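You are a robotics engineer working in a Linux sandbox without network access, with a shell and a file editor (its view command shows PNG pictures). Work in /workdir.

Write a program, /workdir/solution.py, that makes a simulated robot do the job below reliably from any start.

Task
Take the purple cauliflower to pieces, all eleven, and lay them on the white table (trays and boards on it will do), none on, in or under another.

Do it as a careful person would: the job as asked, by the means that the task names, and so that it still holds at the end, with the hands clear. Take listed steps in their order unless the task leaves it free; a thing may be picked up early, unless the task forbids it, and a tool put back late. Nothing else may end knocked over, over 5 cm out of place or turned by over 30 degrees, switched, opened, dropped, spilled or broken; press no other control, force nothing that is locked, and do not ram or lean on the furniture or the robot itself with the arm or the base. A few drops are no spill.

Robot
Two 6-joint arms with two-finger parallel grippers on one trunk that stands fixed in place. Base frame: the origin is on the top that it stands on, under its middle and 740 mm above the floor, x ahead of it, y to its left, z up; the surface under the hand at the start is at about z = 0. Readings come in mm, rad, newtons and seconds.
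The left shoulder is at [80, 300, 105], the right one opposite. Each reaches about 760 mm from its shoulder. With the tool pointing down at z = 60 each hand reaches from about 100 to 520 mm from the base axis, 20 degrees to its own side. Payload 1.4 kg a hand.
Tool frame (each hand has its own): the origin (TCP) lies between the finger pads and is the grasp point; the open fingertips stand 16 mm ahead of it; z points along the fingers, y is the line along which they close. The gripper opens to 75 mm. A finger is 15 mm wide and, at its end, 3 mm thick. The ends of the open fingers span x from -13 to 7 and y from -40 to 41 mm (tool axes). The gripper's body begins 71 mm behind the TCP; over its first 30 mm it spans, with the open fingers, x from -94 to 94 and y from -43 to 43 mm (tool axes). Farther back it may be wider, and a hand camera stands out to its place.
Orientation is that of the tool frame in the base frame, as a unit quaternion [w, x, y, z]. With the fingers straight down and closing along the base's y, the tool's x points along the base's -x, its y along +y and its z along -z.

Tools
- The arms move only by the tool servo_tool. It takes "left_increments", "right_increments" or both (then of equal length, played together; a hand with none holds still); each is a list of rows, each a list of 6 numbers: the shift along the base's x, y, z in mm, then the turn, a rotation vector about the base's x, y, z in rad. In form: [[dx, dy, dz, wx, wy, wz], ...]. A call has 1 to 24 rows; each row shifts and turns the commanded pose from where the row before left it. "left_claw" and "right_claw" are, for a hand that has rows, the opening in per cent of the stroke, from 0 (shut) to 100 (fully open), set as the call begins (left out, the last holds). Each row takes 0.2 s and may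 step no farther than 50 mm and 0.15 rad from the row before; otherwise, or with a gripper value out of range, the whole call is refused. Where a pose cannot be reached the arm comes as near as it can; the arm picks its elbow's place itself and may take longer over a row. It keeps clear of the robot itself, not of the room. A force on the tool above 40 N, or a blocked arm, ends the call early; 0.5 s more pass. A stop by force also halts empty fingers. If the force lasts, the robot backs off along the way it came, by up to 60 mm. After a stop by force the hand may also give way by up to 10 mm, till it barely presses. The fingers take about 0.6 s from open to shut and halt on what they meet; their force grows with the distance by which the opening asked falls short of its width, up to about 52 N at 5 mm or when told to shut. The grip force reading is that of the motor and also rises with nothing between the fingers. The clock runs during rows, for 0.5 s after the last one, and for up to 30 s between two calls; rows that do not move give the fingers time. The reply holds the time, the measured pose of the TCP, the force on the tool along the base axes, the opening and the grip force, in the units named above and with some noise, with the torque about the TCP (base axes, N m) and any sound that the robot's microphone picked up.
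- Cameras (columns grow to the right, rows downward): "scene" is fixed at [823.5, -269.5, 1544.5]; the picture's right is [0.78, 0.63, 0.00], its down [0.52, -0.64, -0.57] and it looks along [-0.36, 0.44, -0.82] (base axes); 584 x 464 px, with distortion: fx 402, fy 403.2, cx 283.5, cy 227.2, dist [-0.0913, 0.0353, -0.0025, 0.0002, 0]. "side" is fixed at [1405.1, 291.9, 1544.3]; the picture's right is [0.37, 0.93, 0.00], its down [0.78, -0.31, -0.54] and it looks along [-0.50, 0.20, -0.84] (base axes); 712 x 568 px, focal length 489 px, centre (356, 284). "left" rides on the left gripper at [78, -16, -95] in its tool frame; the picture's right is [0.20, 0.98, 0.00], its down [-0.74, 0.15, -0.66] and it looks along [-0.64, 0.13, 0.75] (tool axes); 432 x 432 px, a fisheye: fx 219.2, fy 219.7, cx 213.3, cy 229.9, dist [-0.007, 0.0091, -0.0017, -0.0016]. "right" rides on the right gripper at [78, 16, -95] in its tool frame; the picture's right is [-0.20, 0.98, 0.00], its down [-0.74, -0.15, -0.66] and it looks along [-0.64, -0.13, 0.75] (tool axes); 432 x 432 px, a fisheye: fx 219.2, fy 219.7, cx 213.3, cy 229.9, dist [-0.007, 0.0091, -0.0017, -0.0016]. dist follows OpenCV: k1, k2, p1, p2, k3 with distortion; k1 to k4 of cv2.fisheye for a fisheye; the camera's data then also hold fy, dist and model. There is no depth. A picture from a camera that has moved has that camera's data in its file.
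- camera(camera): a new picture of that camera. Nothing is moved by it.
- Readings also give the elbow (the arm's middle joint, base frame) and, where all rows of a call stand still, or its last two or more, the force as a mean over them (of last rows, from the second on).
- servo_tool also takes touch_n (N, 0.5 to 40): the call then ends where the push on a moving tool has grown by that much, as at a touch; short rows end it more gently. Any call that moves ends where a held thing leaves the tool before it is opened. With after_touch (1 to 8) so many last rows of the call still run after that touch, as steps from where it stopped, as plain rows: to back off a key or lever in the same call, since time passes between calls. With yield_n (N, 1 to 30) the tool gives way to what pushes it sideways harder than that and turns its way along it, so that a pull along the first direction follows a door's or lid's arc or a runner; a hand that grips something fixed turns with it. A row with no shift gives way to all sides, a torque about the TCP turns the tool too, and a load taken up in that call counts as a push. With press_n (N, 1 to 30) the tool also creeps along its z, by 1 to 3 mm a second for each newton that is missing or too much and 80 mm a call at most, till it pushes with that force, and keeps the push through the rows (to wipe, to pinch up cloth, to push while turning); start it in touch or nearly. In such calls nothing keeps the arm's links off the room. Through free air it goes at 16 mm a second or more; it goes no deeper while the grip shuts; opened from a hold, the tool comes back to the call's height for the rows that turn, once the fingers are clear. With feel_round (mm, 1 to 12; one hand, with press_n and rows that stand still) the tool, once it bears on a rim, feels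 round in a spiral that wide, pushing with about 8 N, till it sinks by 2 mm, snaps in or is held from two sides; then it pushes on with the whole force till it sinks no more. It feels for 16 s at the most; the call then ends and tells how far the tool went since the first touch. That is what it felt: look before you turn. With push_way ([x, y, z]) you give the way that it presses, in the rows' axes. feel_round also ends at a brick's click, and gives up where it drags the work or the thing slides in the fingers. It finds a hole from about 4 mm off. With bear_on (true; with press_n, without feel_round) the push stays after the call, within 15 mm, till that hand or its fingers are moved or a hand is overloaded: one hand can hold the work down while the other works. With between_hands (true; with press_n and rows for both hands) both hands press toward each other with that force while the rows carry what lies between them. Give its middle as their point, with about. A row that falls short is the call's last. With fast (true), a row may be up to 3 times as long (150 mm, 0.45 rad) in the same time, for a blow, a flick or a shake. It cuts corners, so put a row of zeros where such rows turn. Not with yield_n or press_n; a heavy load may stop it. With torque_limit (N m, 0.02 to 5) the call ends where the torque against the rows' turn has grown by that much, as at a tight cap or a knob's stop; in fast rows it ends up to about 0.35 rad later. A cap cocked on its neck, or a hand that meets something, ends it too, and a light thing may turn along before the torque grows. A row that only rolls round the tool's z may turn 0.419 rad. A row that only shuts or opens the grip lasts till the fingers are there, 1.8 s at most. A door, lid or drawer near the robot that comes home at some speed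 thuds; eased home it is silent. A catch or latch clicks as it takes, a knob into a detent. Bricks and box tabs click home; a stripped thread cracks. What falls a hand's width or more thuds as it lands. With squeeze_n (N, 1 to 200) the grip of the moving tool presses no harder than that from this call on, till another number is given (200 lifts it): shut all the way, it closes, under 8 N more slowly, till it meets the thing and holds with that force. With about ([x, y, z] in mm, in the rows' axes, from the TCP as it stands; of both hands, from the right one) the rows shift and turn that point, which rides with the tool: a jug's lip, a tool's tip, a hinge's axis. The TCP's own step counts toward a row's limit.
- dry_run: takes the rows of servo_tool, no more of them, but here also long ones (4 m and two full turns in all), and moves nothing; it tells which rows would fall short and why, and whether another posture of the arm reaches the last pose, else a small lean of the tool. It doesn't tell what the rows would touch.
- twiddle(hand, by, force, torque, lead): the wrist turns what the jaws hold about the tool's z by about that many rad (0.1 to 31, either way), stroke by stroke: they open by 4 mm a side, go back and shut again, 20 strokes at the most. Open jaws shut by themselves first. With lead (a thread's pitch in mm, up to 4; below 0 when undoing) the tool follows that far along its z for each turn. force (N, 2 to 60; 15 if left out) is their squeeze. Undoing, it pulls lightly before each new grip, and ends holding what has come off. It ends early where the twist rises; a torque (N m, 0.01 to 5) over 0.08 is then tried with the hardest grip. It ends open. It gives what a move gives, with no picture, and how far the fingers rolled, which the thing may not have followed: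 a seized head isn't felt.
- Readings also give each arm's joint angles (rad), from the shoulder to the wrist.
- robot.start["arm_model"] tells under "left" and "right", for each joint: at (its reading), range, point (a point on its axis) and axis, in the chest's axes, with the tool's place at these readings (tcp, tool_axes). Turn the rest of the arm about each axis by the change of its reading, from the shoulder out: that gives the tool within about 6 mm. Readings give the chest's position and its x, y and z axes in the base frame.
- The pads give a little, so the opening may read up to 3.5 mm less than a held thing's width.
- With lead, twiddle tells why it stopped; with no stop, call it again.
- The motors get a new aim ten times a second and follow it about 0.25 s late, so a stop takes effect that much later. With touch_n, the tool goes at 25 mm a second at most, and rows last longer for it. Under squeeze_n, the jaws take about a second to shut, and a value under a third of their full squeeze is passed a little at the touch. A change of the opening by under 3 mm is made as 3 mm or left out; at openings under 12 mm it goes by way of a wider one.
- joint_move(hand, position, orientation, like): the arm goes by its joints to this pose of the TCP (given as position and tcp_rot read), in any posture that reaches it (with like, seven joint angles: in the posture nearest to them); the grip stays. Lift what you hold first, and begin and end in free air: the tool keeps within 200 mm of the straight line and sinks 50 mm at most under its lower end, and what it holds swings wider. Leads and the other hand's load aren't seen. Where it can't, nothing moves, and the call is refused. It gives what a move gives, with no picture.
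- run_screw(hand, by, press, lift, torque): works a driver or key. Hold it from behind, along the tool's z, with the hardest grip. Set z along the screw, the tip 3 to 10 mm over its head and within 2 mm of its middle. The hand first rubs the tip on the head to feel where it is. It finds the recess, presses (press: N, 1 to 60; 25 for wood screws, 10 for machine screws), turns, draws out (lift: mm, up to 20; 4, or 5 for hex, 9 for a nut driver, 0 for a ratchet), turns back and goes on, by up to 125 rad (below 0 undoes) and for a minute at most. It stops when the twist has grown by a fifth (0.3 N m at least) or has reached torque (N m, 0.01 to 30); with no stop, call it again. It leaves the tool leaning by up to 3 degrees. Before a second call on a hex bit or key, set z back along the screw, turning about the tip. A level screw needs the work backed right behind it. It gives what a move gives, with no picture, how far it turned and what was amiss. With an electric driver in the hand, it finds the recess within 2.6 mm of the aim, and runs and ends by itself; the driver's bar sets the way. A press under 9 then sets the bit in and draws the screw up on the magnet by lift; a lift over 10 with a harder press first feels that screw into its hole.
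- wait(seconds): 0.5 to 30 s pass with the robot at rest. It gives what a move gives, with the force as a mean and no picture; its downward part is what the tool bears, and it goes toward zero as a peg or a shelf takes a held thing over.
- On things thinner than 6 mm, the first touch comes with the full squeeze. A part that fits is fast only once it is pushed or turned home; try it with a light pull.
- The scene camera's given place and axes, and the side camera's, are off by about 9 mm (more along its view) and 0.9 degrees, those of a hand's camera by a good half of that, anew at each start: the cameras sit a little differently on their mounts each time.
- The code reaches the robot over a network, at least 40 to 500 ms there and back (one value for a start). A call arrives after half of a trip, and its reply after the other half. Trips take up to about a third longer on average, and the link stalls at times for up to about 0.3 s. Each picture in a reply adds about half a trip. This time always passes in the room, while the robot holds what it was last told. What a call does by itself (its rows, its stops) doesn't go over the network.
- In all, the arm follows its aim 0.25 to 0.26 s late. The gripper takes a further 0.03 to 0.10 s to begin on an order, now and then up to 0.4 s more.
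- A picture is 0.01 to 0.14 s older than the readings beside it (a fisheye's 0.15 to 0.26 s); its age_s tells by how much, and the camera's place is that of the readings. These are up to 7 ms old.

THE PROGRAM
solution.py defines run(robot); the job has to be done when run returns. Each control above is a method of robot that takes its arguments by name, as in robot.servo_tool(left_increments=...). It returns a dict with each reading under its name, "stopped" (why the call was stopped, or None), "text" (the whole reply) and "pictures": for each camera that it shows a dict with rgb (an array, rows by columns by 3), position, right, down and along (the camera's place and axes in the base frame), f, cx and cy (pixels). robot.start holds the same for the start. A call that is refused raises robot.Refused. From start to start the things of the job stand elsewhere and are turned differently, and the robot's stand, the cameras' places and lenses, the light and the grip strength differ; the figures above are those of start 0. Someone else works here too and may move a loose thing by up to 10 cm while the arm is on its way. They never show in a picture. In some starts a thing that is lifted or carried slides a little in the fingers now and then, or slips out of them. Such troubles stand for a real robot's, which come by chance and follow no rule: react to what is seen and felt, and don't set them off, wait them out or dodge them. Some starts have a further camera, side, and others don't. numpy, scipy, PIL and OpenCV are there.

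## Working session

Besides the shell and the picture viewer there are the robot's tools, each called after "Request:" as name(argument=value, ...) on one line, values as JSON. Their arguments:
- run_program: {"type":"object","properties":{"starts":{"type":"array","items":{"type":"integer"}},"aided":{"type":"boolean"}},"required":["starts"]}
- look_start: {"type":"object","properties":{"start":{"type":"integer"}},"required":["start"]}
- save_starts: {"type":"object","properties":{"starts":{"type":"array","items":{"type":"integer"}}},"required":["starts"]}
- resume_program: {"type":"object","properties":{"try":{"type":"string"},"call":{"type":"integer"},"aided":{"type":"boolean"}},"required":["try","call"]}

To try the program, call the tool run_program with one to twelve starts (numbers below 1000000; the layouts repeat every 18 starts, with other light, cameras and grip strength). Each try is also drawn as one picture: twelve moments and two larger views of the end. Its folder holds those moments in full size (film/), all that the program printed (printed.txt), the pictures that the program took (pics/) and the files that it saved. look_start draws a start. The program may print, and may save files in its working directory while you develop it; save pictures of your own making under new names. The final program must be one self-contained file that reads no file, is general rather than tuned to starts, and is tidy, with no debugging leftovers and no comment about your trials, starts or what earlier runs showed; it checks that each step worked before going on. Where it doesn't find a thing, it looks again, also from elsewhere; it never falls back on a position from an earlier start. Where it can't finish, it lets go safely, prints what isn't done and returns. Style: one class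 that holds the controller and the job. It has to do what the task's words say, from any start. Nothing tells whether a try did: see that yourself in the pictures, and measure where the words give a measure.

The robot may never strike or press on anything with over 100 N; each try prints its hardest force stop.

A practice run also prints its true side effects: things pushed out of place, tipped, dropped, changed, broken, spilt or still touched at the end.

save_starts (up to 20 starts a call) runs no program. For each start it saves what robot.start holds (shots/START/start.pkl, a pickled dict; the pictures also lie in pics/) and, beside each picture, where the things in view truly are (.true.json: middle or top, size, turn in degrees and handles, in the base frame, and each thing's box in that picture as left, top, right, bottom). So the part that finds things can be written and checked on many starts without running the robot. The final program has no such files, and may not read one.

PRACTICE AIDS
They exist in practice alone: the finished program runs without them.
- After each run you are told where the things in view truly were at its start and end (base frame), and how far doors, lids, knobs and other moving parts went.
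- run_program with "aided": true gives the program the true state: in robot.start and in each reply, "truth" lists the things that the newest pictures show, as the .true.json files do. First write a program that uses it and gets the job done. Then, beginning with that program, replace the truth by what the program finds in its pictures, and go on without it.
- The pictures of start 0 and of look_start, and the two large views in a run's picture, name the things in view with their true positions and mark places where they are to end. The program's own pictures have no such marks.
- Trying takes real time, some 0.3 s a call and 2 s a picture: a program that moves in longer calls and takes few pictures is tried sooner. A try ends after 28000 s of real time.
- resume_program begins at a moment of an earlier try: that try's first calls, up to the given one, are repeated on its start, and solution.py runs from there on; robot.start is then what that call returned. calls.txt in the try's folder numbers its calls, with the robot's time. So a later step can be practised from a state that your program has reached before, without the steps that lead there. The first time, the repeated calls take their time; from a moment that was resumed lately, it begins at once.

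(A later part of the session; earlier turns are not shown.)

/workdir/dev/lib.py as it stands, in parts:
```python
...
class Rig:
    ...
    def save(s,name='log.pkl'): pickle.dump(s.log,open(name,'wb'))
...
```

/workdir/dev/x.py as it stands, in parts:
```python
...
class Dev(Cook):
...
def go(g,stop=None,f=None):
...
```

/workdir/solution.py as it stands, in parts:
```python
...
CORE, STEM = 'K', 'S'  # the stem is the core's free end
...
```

```bash
cd /workdir && cat dev/x.py dev/f2.py dev/b.sh; cat dev/lg.sh; sed -n 100,175p runs/158_start142/calls.txt | cut -c1-220
```

```text
import pickle,time,traceback,os
np.set_printoptions(suppress=True,precision=1,linewidth=200)
SHOTS=[];FOL=[];VERB=[0]
def heard(r): return ' '.join(l[6:] for l in r.get('text','').split('\n') if l.startswith('heard'))
def ii(v): return ','.join('%d'%round(x) for x in v)
def ff(v): return ','.join('%.2f'%x for x in v)
class Done(BaseException): pass
class Dev(Cook):
    def __init__(s,robot,state=None):
        s.n=0;s.stop=None;s.last=''
        if state:
            s.__dict__.update(pickle.load(open('/workdir/dev/st/%s.pkl'%state,'rb')));s.robot=robot;s.now.update({k:v for k,v in robot.start.items() if k!='pictures'});s.stop=None;s.key=state.rsplit('_',1)[0]+'r';s.failures.setdefault('S',0);s.__dict__.setdefault('loose',0);s.__dict__.setdefault('fumbles',0);s.__dict__.setdefault('doubt',False);s.__dict__.setdefault('hold',core_grip(s.carrier or 'left',''))
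            if 'by_core' in s.__dict__: s.held=CORE if s.__dict__.pop('by_core') else getattr(s,'held',None) if s.carrier else None
        else:
            Cook.__init__(s,robot);s.key='%s%d'%(TAG,int(abs(robot.start['pictures']['scene']['position'][0]*10))%10000)
        print('key',s.key)
    balked=False
    def force(s,h): return np.array(s.now.get(h+'_mean force',s.now[h+'_contact_force']))
    def p(s,*a): print(*a,end=' | ')
    def call(s,control,**a):
        s.n+=1;r=Cook.call(s,control,**a)
        if r.get('stopped') and 'as much as was asked' not in r['stopped']: s.p('STOP',r['stopped'][11:].split(';')[0][:110].replace('the ',''))
        if heard(r): s.p('<%s>'%heard(r).strip())
        return r
    def keep(s,name=None):
        os.makedirs('/workdir/dev/st',exist_ok=True)
        pickle.dump({k:v for k,v in s.__dict__.items() if k not in('robot','seen','stop','now')}|{'now':{k:v for k,v in s.now.items() if k!='pictures'}},open('/workdir/dev/st/%s_%s.pkl'%(s.key,name or s.n),'wb'))
    def step(s,name):
        s.keep();print('\n@%d t%d %s:'%(s.n,s.now['time'],s.parts),end=' ')
        if s.stop and s.stop(s): raise Done
        return Cook.step(s,name)
    def picture(s,h):
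        s.seen=Cook.picture(s,h);return s.seen
    def follow(s,h,*a,**k):
        old=s.head[h];parts=s.parts;ob=s.board.get(h);r=Cook.follow(s,h,*a,**k);FOL.append(dict(good=r,q={x:s.angles(x) for x in HANDS},tools={x:s.tool(x) for x in HANDS},heads=dict(s.head),carrier=s.carrier,sag={x:s.sag(x) for x in HANDS},n=s.n,h=h,old=old,new=s.head[h],board=ob,parts=parts,a=a,k=k,cam=s.seen[1],gap=s.gap(h),score=SC[0],tool=s.tool(h),pic=s.now['pictures'][h]));d=inv(old)@s.head[h];c=[20,-30,30];e=norm(apply(d,c)-c)
        if VERB[0]>1 or not r or k.get('guesses') or e>(25 if k.get('count') else 6): s.p('see',h[0],'%.2f'%SC[0],ii(apply(d,c)-c),'%d°'%np.degrees(norm(rotvec(d))),'' if r else 'BAD')
        if parts!=s.parts: s.p('CENSUS',s.parts)
        if VERB[0]>1 or not r or parts!=s.parts: s.shot(h,'%d'%s.n)
        return r
    def identify(s,h,spot,side):
        r=Cook.identify(s,h,spot,side);s.p('id',h[0],ii(spot),r,'%.2f'%SC[1],*((ii(s.head[h][:3,3]),'yaw%d'%np.degrees(np.arctan2(s.head[h][1,0],s.head[h][0,0])),'up',ff(s.head[h][2,:3])) if r else ()));s.shot(h,'id%d'%s.n);return r
    def shot(s,h,text=''):
        view,cam=s.seen;im=view.soft.clip(0,255).astype(np.uint8)[...,::-1].copy();c=np.array([216,216])
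        if h in s.head:
            T=inv(cam)@s.head[h];m=render(view,T,s.parts)[0];cv2.drawContours(im,cv2.findContours((m>0.5).astype(np.uint8),cv2.RETR_LIST,cv2.CHAIN_APPROX_NONE)[0],-1,(0,255,0),1)
            c=project(view,apply(T,np.mean([SHAPE.bodies[n].middle for n in s.parts],0))).astype(int).clip(135,297)
            if inv(T)[1,3]>0:
                for q in project(view,apply(T,face_edges(s.parts)[0])): cv2.circle(im,tuple(q.astype(int).tolist()),0,(0,0,255),-1)
        im=im[c[1]-135:c[1]+135,c[0]-135:c[0]+135].copy();cv2.putText(im,'%s %s %.2f'%(h[0],text,SC[0]),(3,14),0,0.5,(0,0,255),1);SHOTS.append(im)
    def calibrate(s,h,e=None):
        Cook.calibrate(s,h,e)
        if e or VERB[0]>1: s.p('cal',*(ii(np.degrees(s.ideal[x].home-s.arm[x].home)) for x in HANDS),'mount',*('%d:%s'%(len(s.mounts[x]),ii(s.mount[x][:3,3]-s.nominal[x][:3,3])) for x in HANDS))
    def tips(s,h,grip=None):
        T=inv(s.head[h])@s.tool(h);k=(grip.side if grip else -1)*Y*(s.gap(h)/2+1.5)
        return '%s/%s g%.0f'%(ii(apply(T,TIP+k)),ii(apply(T,TIP-k)),s.gap(h))
    def choose(s,*a):
        r=Cook.choose(s,*a);s.chosen=r[0];return r
    def touch(s,h,grip):
        s.p(grip.name+h[0],'f%.1f s%d'%(grip.fault,grip.side)+('' if s.carrier else ' c%.0f'%s.chosen));Cook.touch(s,h,grip);s.p(s.tips(h,grip))
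    def shut(s,h):
        Cook.shut(s,h);s.shuts=getattr(s,'shuts',[])+[s.gap(h)]
    def pinch(s,h,grip):
        s.shuts=[]
        try: Cook.pinch(s,h,grip)
        finally:
            if len(s.shuts)>1: s.p('PINCH',ii(s.shuts))
    def take(s,h,grip):
        Cook.take(s,h,grip)
        if VERB[0]>1 and grip.name!=CORE:
            old=dict(s.head);s.follow(h,(5,.05));s.shot(h,grip.name);s.p('took',s.tips(h,grip));s.head=old
        else: s.p('g%.0f'%s.gap(h))
    def work_in(s,h,grip,force,rock=0.,tilt=0.):
        Cook.work_in(s,h,grip,force,rock,tilt)
        if VERB[0]>1 and grip.name!='D':
            old=dict(s.head);s.p('w%d'%force,s.tips(h,grip));s.follow(h,(4,.04));s.p('=',s.tips(h,grip));s.head=old
        if grip.name in 'DB' and rock: s.p('w%d'%force,s.tips(h,grip).split('/')[0],'g%.0f'%s.gap(h))
    def travel(s,h,goal,**o):
        q0=s.angles(h)
        try: Cook.travel(s,h,goal,**o)
        except Trouble as t:
            q=s.solve(h,goal);s.p('TRAVEL',h[0],ff(q0),'now',ff(s.angles(h)),'want',ff(q) if q is not None else None,'other',ff(s.angles(OTHER[h])),[l[:160] for l in s.now['text'].split('\n') if not l.startswith(('left_','right_','chest','time'))][:3]);raise
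    def turn_head(s): s.p('TURN');Cook.turn_head(s);s.p('yaw%d'%np.degrees(np.arctan2(s.head['left'][1,0],s.head['left'][0,0])))
    def present(s,*a):
        r=Cook.present(s,*a);T=s.head[s.carrier];s.p('st%.0f'%SC[2],ii(T[:3,3]),'up%.1f'%T[2,2]);return r
    def inspect(s): s.p('INSPECT');Cook.inspect(s);s.p('%.2f'%SC[0]);s.shot(OTHER[s.carrier],'insp%d'%s.n)
    def secure(s,h): s.p('SECURE');Cook.secure(s,h)
    def exert(s,h,f,pt,tools=None,rest=2):
        r=Cook.exert(s,h,f,pt,tools,rest);s.forces=getattr(s,'forces',[(0,0,0)])[-1:]+[(norm(f),norm(s.force(h)),tools is not None)];return r
    def pull(s,h,root):
        r=Cook.pull(s,h,root);s.p('pull',r,'F%d (%d:%d)%s'%(s.forces[-1][0],*s.forces[-2][:2],' wig'*s.forces[-1][2]),'g%.0f,%.0f'%(s.gap(h),s.gap(OTHER[h])))
        return r
    def holds_well(s,h,*a):
        r=Cook.holds_well(s,h,*a);off=inv(s.hold.pose)@inv(s.head[h])@s.tool(h);s.p('hold' if r else 'HOLD','%.2f'%SC[0],ii(apply(off,TIP)-TIP),ii(np.degrees(rotvec(off)))+'°','g%.1f'%s.gap(h))
        if VERB[0]: s.shot(h,'hold%d'%s.n)
        return r
    def attempt(s,*a): return Cook.attempt(*a)
    def patches(s,h):
        r=Cook.patches(s,h);new=[ii(p[:2]) for p,_ in r if s.room_at(p)>45 and s.room_by_head(p)>90]
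        if new: s.p('new',*new)
        return r
    def survey(s): s.p('SURVEY');s.patches=lambda h:(lambda r:(s.p(len(r)),r)[1])(Cook.patches(s,h));Cook.survey(s)
    def set_down(s): s.p('SETDOWN');Cook.set_down(s)
    def lay(s,h,**k):
        Cook.lay(s,h,**k);s.p('lay',ii(s.laid[-1]))
SC=[0,0,0]
def _wrap(f,i,k):
    def g(*a,**kw):
        r=f(*a,**kw);SC[k]=r[i];return r
    return g
track=_wrap(track,2,0);recount=_wrap(recount,2,0);track_face=_wrap(track_face,1,0);recognise=_wrap(recognise,2,1);stage=_wrap(stage,2,2)
def go(g,stop=None,f=None):
    g.stop=stop;t=time.process_time()
    try: (f or g.work)()
    except Done: pass
    except Exception: print('\nCRASH',traceback.format_exc()[-700:])
    print('\nEND @%d t%d cpu%d'%(g.n,g.now['time'],time.process_time()-t),g.parts);ims=SHOTS[-24:];cols=6
    while ims and len(ims)%cols: ims.append(0*ims[0])
    if ims: cv2.imwrite('/workdir/tmp/m_%s.png'%g.key,np.vstack([np.hstack(ims[i:i+cols]) for i in range(0,len(ims),cols)]))
    pickle.dump(FOL,open('/workdir/tmp/f_%s.pkl'%g.key,'wb'))
    print('\n'*2500)
def at_follow(robot,state,n,file=None):
    g=Dev(robot,state);r=[r for r in pickle.load(open('/workdir/tmp/%s.pkl'%(file or 'f_'+state.split('_')[0]),'rb')) if r['n']==n][0]
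    for h in HANDS: g.told[h]=g.reading(h);g.aim[h]=g.tool(h);g.head[h]=g.tool(h)@inv(r['tools'][h])@r['heads'][h]
    g.parts=r['parts'];return g
def wrench(g,h,root):
    H=g.head[h];f=g.force(h);m=1000*np.array(g.now[h+'_moment'])+np.cross(g.tool(h)[:3,3]-apply(H,root),f)
    return H[:3,:3].T@f,H[:3,:3].T@m
def which(robot,states):
    def d(k):
        n=pickle.load(open('/workdir/dev/st/%s.pkl'%k,'rb'))['now'];return sum(norm(np.subtract(n[h+'_position'],robot.start[h+'_position'])) for h in HANDS)
    return min(states,key=d)
TAG='d'
def jaws(s,h,gap,rows=4,**o):
    r=Cook.jaws(s,h,gap,rows,**o)
    if o.get('squeeze_n')==10: s.p('lg%.1f'%s.gap(h))
    return r
Dev.jaws=jaws
def run(robot):
    VERB[0]=1;g=Dev(robot);go(g,lambda s:sum(s.failures.values())>22)
#!/bin/bash
cd /workdir/src; cat head.py tables.py geom.py shape.py vision.py find.py face.py arm.py grips.py stage.py ctl.py job.py > ../solution.py; cd ../dev; cat x.py "$@" >> ../solution.py
#!/bin/bash
# lg.sh run "starts" [all]
for s in $2; do echo "== $s $(head -1 runs/$1_start$s/printed.txt)"; grep -v '^$' runs/$1_start$s/printed.txt | sed "s/lg3[0-9.]* | //" | sed 's/took [^|]*| //; s/ | /|/g; s/Trouble: the/T:/; s/ t[0-9]* / /; s/STOP row . (\(.\)[a-z]* hand): held thing left tool/LEFT\1/g; s/STOP row . (\(.\)[a-z]* hand): arm was blocked/BLOCKED\1/g; s/ 0,0,0 0° BAD/!/g; s/pull True /+/; s/pull False F0 /-/; s/see \([lr]\) /\1/g' | if [ -z "$3" ]; then grep -E 'T:|Trouble|BLOCKED|LEFT|thud|CENSUS|BACK|TURN|CRASH|END|Not done|Error'; else cat; fi | cut -c1-${W:-260}; done
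100 219.2 s servo_tool
101 220.9 s servo_tool
102 226.7 s servo_tool
103 228.6 s servo_tool
104 231.8 s servo_tool
105 233.6 s servo_tool
106 240.1 s servo_tool
107 245.3 s servo_tool
108 248.9 s servo_tool
109 250.1 s servo_tool
110 250.4 s camera
111 254.2 s servo_tool
112 255.8 s servo_tool
113 256.1 s camera
114 262.3 s servo_tool
115 265.1 s servo_tool
116 265.3 s camera
117 272.1 s servo_tool
118 272.4 s camera
119 276.5 s servo_tool
120 276.8 s camera
121 280.4 s servo_tool
122 282.1 s servo_tool
123 283.7 s servo_tool
124 286.3 s servo_tool
125 288.8 s servo_tool
126 290.8 s servo_tool
127 292.6 s servo_tool
128 298.0 s servo_tool
129 299.8 s servo_tool
130 303.0 s servo_tool
131 305.3 s servo_tool
132 311.9 s servo_tool
133 315.7 s servo_tool
134 319.1 s servo_tool
135 321.0 s servo_tool
136 321.4 s camera
137 321.8 s camera
138 324.0 s servo_tool
139 325.9 s servo_tool
140 329.2 s servo_tool
141 331.1 s servo_tool
142 332.8 s servo_tool
143 334.7 s servo_tool
144 337.8 s servo_tool
145 339.6 s servo_tool
146 345.3 s servo_tool
147 346.5 s servo_tool
148 350.5 s servo_tool
149 350.8 s camera
150 353.9 s servo_tool
151 354.3 s camera
152 357.3 s servo_tool
153 361.4 s servo_tool
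154 361.7 s camera
155 374.8 s servo_tool
156 375.1 s camera
157 380.5 s servo_tool
158 383.7 s servo_tool
159 385.5 s servo_tool
160 389.2 s servo_tool
161 393.2 s servo_tool
162 393.5 s camera
163 396.7 s servo_tool
164 396.9 s camera
165 399.9 s servo_tool
166 404.2 s servo_tool
167 404.5 s camera
168 417.1 s servo_tool
169 417.4 s camera
170 420.3 s servo_tool
171 424.6 s servo_tool
172 424.8 s camera
173 429.1 s servo_tool
174 430.1 s camera
175 432.8 s servo_tool
```

```bash
cd /workdir && python3 -c "
from PIL import Image
import glob
fs=['115','117','120','145','147','150']
ims=[Image.open(glob.glob(f'runs/158_start142/pics/{f}_*.png')[0]).convert('RGB') for f in fs]
W=Image.new('RGB',(432*3,432*2))
for i,im in enumerate(ims): W.paste(im,((i%3)*432,(i//3)*432))
W.save('/tmp/m142.png')
"; ls runs/158_start142/pics | grep png | tr '\n' ' '
```

```text
000_left.png 000_right.png 000_scene.png 000_side.png 002_left.png 005_left.png 007_left.png 010_left.png 012_left.png 015_left.png 017_right.png 020_right.png 022_right.png 025_right.png 027_right.png 030_right.png 034_left.png 036_left.png 040_right.png 045_left.png 048_left.png 050_left.png 077_left.png 080_left.png 090_right.png 092_right.png 094_right.png 107_right.png 111_right.png 115_left.png 117_left.png 120_left.png 138_right.png 141_right.png 145_left.png 147_left.png 150_left.png 168_right.png 169_right.png 183_left.png 185_left.png 188_right.png 191_right.png 197_left.png 200_left.png 203_right.png 205_right.png 209_left.png 211_right.png 213_right.png 217_left.png 224_left.png 226_left.png 229_right.png 231_right.png 235_left.png 237_right.png 239_right.png 243_left.png 245_left.png 248_right.png 250_right.png 254_left.png 256_right.png 258_right.png 261_left.png 268_left.png 270_left.png 273_right.png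 276_right.png 279_left.png 281_right.png 283_right.png 286_left.png 289_left.png 292_right.png 294_right.png 297_left.png 299_right.png 302_right.png 305_left.png 307_left.png 310_right.png 313_right.png 316_left.png 318_right.png 320_right.png 323_left.png 330_left.png 332_left.png 335_right.png 337_right.png 341_left.png 343_right.png 345_right.png 348_left.png 355_left.png 357_left.png 360_right.png 362_right.png 365_left.png 367_right.png 369_right.png 373_left.png 379_left.png 381_left.png 384_right.png 387_right.png 390_left.png 392_right.png 394_right.png 397_left.png 404_left.png 406_left.png 409_right.png 411_right.png 414_left.png 416_right.png 418_right.png 422_left.png 428_left.png 430_left.png 433_right.png 435_right.png 438_left.png 440_right.png 443_right.png 446_left.png 
```

View /tmp/m142.png

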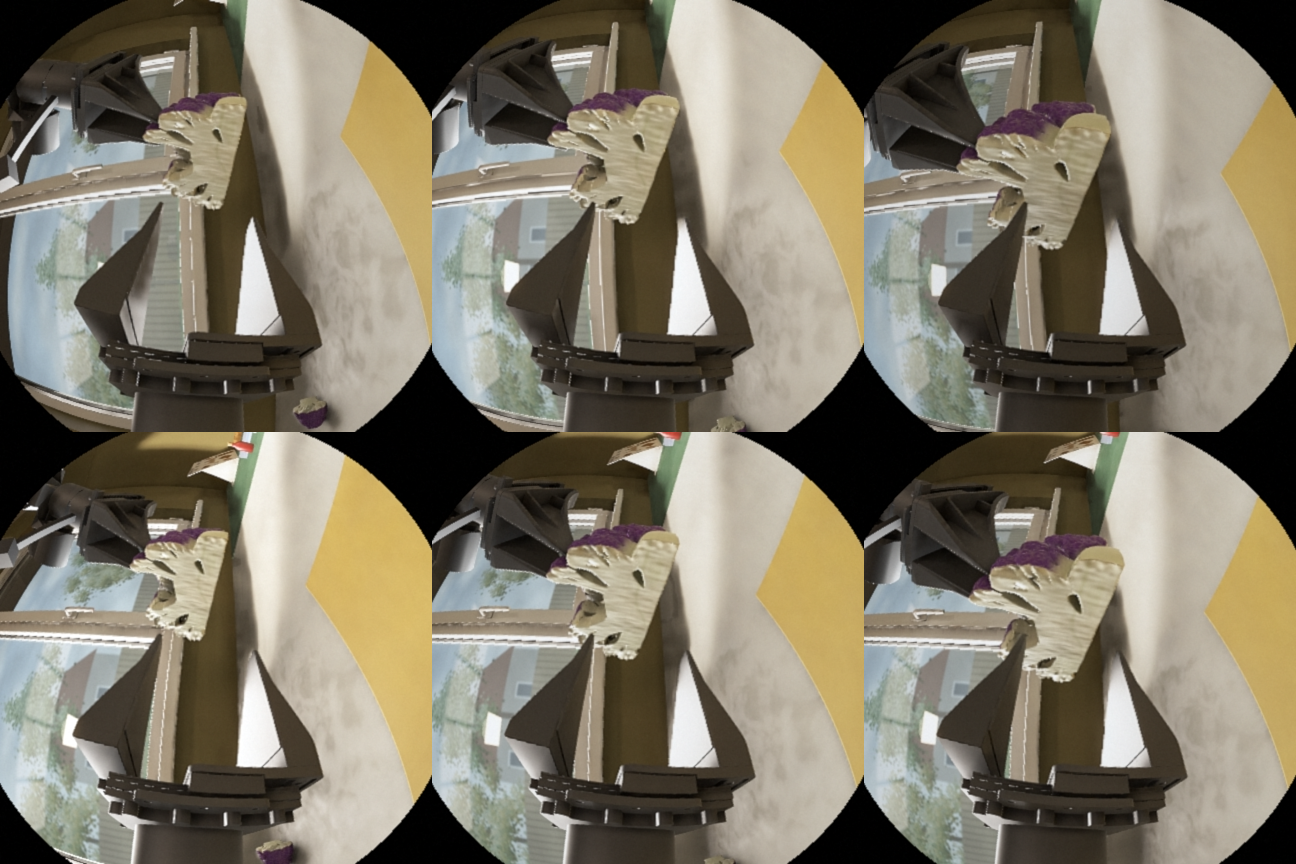

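```bash
cd /workdir && cat > dev/f5.py <<'EOF'
def run(robot):
    VERB[0]=2;g=Dev(robot);go(g,lambda s:sum(s.failures.values())>2 or s.held==CORE)
EOF
sed -i 's/^def run(robot):\n    VERB\[0\]=1.*//' dev/x.py; cat dev/f2.py; bash dev/b.sh f5.py; tail -5 solution.py
```

```text
TAG='d'
def jaws(s,h,gap,rows=4,**o):
    r=Cook.jaws(s,h,gap,rows,**o)
    if o.get('squeeze_n')==10: s.p('lg%.1f'%s.gap(h))
    return r
Dev.jaws=jaws
def run(robot):
    VERB[0]=1;g=Dev(robot);go(g,lambda s:sum(s.failures.values())>22)
    def d(k):
        n=pickle.load(open('/workdir/dev/st/%s.pkl'%k,'rb'))['now'];return sum(norm(np.subtract(n[h+'_position'],robot.start[h+'_position'])) for h in HANDS)
    return min(states,key=d)
def run(robot):
    VERB[0]=2;g=Dev(robot);go(g,lambda s:sum(s.failures.values())>2 or s.held==CORE)
```

Request:
run_program(starts=[142], aided=true)

```text
start 142: the program crashed; ended at 0 s after 0 calls; force stops 0; side effects: none; picture: runs/159_start142/film.png
truly, at the start (base frame, mm): white table top [345.0, -31.0, 0.0], turned 90.0 degrees; purple cauliflower middle [199.0, 7.0, 31.0], turned 107.0 degrees; purple floret middle [185.0, 56.0, 55.0], turned 107.0 degrees; purple floret middle [192.0, 31.0, 71.0], turned 107.0 degrees; purple floret middle [214.0, 42.0, 56.0], turned 107.0 degrees; purple floret middle [229.0, 42.0, 32.0], turned 107.0 degrees; purple floret middle [206.0, 7.0, 67.0], turned 107.0 degrees; purple floret middle [232.0, 16.0, 38.0], turned 107.0 degrees; purple floret middle [207.0, -11.0, 55.0], turned 107.0 degrees; purple floret middle [225.0, -5.0, 35.0], turned 107.0 degrees; yellow parts board middle [210.0, 32.0, 6.0], turned -73.0 degrees
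truly, at the end (base frame, mm): white table top [345.0, -31.0, 0.0], turned 90.0 degrees; purple cauliflower middle [199.0, 7.0, 31.0], turned 107.0 degrees; purple floret middle [185.0, 56.0, 55.0], turned 107.0 degrees; purple floret middle [192.0, 31.0, 71.0], turned 107.0 degrees; purple floret middle [214.0, 42.0, 56.0], turned 107.0 degrees; purple floret middle [229.0, 42.0, 32.0], turned 107.0 degrees; purple floret middle [206.0, 7.0, 67.0], turned 107.0 degrees; purple floret middle [232.0, 16.0, 38.0], turned 107.0 degrees; purple floret middle [207.0, -11.0, 55.0], turned 107.0 degrees; purple floret middle [225.0, -5.0, 35.0], turned 107.0 degrees; yellow parts board middle [210.0, 32.0, 6.0], turned -73.0 degrees
Traceback (most recent call last):
  File "solution.py", line 2081, in run
    VERB[0]=2;g=Dev(robot);go(g,lambda s:sum(s.failures.values())>2 or s.held==CORE)
                ~~~^^^^^^^
  File "solution.py", line 1963, in __init__
    Cook.__init__(s,robot);s.key='%s%d'%(TAG,int(abs(robot.start['pictures']['scene']['position'][0]*10))%10000)
                                         ^^^
NameError: name 'TAG' is not defined. Did you mean: 'LAG'?
```

```bash
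cd /workdir && cat > dev/f5.py <<'EOF'
TAG='e'
def run(robot):
    VERB[0]=2;g=Dev(robot);go(g,lambda s:sum(s.failures.values())>2 or s.held==CORE)
EOF
bash dev/b.sh f5.py
```

```text
(no output)
```

Request:
run_program(starts=[142], aided=true)

```text
start 142: the program ran to its end; ended at 221 s after 102 calls; force stops 0; side effects: cf core is still touched; floret p7 is still touched; picture: runs/160_start142/film.png
truly, at the start (base frame, mm): white table top [345.0, -31.0, 0.0], turned 90.0 degrees; purple cauliflower middle [199.0, 7.0, 31.0], turned 107.0 degrees; purple floret middle [185.0, 56.0, 55.0], turned 107.0 degrees; purple floret middle [192.0, 31.0, 71.0], turned 107.0 degrees; purple floret middle [214.0, 42.0, 56.0], turned 107.0 degrees; purple floret middle [229.0, 42.0, 32.0], turned 107.0 degrees; purple floret middle [206.0, 7.0, 67.0], turned 107.0 degrees; purple floret middle [232.0, 16.0, 38.0], turned 107.0 degrees; purple floret middle [207.0, -11.0, 55.0], turned 107.0 degrees; purple floret middle [225.0, -5.0, 35.0], turned 107.0 degrees; yellow parts board middle [210.0, 32.0, 6.0], turned -73.0 degrees
truly, at the end (base frame, mm): white table top [345.0, -31.0, 0.0], turned 90.0 degrees; purple cauliflower middle [351.0, -48.0, 115.0], turned 15.0 degrees; purple floret middle [411.0, -32.0, 121.0], turned 15.0 degrees; purple floret middle [399.0, -42.0, 144.0], turned 15.0 degrees; purple floret middle [405.0, -59.0, 118.0], turned 15.0 degrees; purple floret middle [315.0, 170.0, 14.0], turned -177.0 degrees; purple floret middle [384.0, -70.0, 138.0], turned 15.0 degrees; purple floret middle [385.0, -79.0, 111.0], turned 15.0 degrees; purple floret middle [349.0, -64.0, 148.0], turned 15.0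 degrees; purple floret middle [359.0, -82.0, 115.0], turned 15.0 degrees; purple floret middle [332.0, -61.0, 135.0], turned 15.0 degrees; purple floret middle [338.0, -74.0, 112.0], turned 15.0 degrees; yellow parts board middle [210.0, 32.0, 6.0], turned -73.0 degrees
```

```bash
cd /workdir && cp dev/final_v8.py solution.py; grep -v '^$' runs/160_start142/printed.txt | cut -c1-1800
```

```text
key e5476
new 238,40 | new 221,5 | new 259,32 | new 207,10 | new 222,-4 | new 262,52 | new 232,3 | new 213,30 | new 204,28 | new 218,10 | 
@24 t40 ABCDEFGHIJK: new 206,8 | cal 0,0,1,2,0,0 0,0,0,0,0,0 mount 4:10,3,-3 2:2,-3,0 | id l 206,8,30 True 0.72 168,3,11 yaw106 up -0.01,-0.00,1.00 | see r 0.53 -32,-11,1 3°  | cal -2,1,0,2,0,0 3,0,-1,-3,1,1 mount 4:10,3,-3 3:2,-3,0 | 
@32 t61 ABCDEFGHIJK: Dl f0.0 s1 c0 | see l 0.71 0,1,-3 1°  | cal -2,1,0,3,0,1 3,0,-1,-3,0,0 mount 4:10,3,-3 3:2,-3,0 | see l 0.65 1,0,1 0°  | see l 0.70 1,0,0 0°  | 26,-34,69/22,0,77 g32 | w10 26,-28,63 g32 | w12 26,-21,60 g33 | w12 24,-15,58 g33 | w13 21,-10,55 g33 | <pop> | w14 16,-3,53 g33 | see l 0.52 -13,7,-35 2°  | lay 317,166 | 
@63 t132 ABCEFGHIJK: Gr f0.4 s-1 c1 | see r 0.61 -2,7,0 4°  | cal -2,1,0,3,0,1 3,0,-1,-3,1,0 mount 4:10,3,-3 3:2,-3,0 | see r 0.53 1,-1,0 0°  | see r 0.46 0,-1,0 0°  | -14,-14,68/10,-14,74 g22 | w12 -13,-14,64/11,-14,70 g22 | see r 0.48 2,-2,-1 0°  | = -15,-12,64/9,-12,71 g22 | w0 -12,-13,65/13,-13,71 g22 | see r 0.48 3,-1,0 0°  | = -15,-12,64/9,-12,71 g22 | see r 0.44 3,-1,0 0°  | took -15,-12,64/9,-12,70 g21 | see r 0.44 4,-2,-1 4°  | 
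@82 t167 ABCEFGHIJK: see r 0.46 -1,-7,-6 3°  | st1 355,-13,101 up1.0 | Kl f0.0 s1 | see l 0.69 -5,1,13 2°  | cal -3,1,-1,3,0,-1 3,0,-1,-3,1,0 mount 4:10,3,-3 3:2,-3,0 | see l 0.75 -1,-1,0 1°  | see l 0.70 0,0,1 0°  | 17,-16,0/16,-16,41 g38 | g37 | see l 0.67 0,-1,1 1°  | hold 0.67 1,-3,0 -1,0,0° g37.1 | 
@102 t220 ABCEFGHIJK: 
END @102 t220 cpu26 ABCEFGHIJK
```

```bash
cd /workdir && ls runs/160_start142/pics | grep png | tr '\n' ' '; cat dev/t44.py | head -40; ls runs/158_start142/film; cat runs/158_start142/pics/120_left.json
```

```text
000_left.png 000_right.png 000_scene.png 000_side.png 002_left.png 005_left.png 007_left.png 010_left.png 012_left.png 015_left.png 017_right.png 020_right.png 022_right.png 025_right.png 027_right.png 030_right.png 034_left.png 036_left.png 040_right.png 045_left.png 048_left.png 050_left.png 073_left.png 075_left.png 086_right.png 088_right.png 090_right.png 097_right.png 100_right.png 102_right.png 105_right.png 109_right.png 112_left.png 115_left.png 117_left.png 125_left.png import json,glob,sys
exec(open('solution.py').read().split('import pickle,time')[0])
np.set_printoptions(suppress=True,precision=2,linewidth=200)
def load(f):
    p=json.load(open(f[:-4]+'.json'));p['rgb']=cv2.imread(f)[...,::-1].copy();return p
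def nominal(h):
    s=1 if h=='left' else -1
    R=np.array([[0.20*s,0.98,0],[-0.74,0.15*s,-0.66],[-0.64,0.13*s,0.75]]).T
    return pose([78,-16*s,-95],square(R))
if __name__=='__main__':
  for f in sorted(glob.glob('runs/158_start142/pics/0[0-4]*.png')):
    h=f.split('_')[-1][:-4]
    if h not in HANDS or int(f.split('/')[-1][:3])>40: continue
    m=true_mount(make_view(load(f)),nominal(h),75)
    print(f[-13:],None if m is None else (m[:3,3]-nominal(h)[:3,3],np.degrees(rotvec(inv(nominal(h))@m))))
00_0s.png
01_40s.png
02_84s.png
03_131s.png
04_196s.png
05_277s.png
06_351s.png
07_497s.png
08_699s.png
09_865s.png
10_1024s.png
11_1175s.png
{"position": [228.2, 11.9, 144.4], "right": [-0.0694, 0.0514, -0.9963], "down": [0.2514, 0.9673, 0.0323], "along": [0.9654, -0.2483, -0.08], "f": 219.2, "cx": 213.3, "cy": 229.9, "fy": 219.7, "dist": [-0.007, 0.0091, -0.0017, -0.0016], "model": "fisheye", "age_s": 0.169}
```

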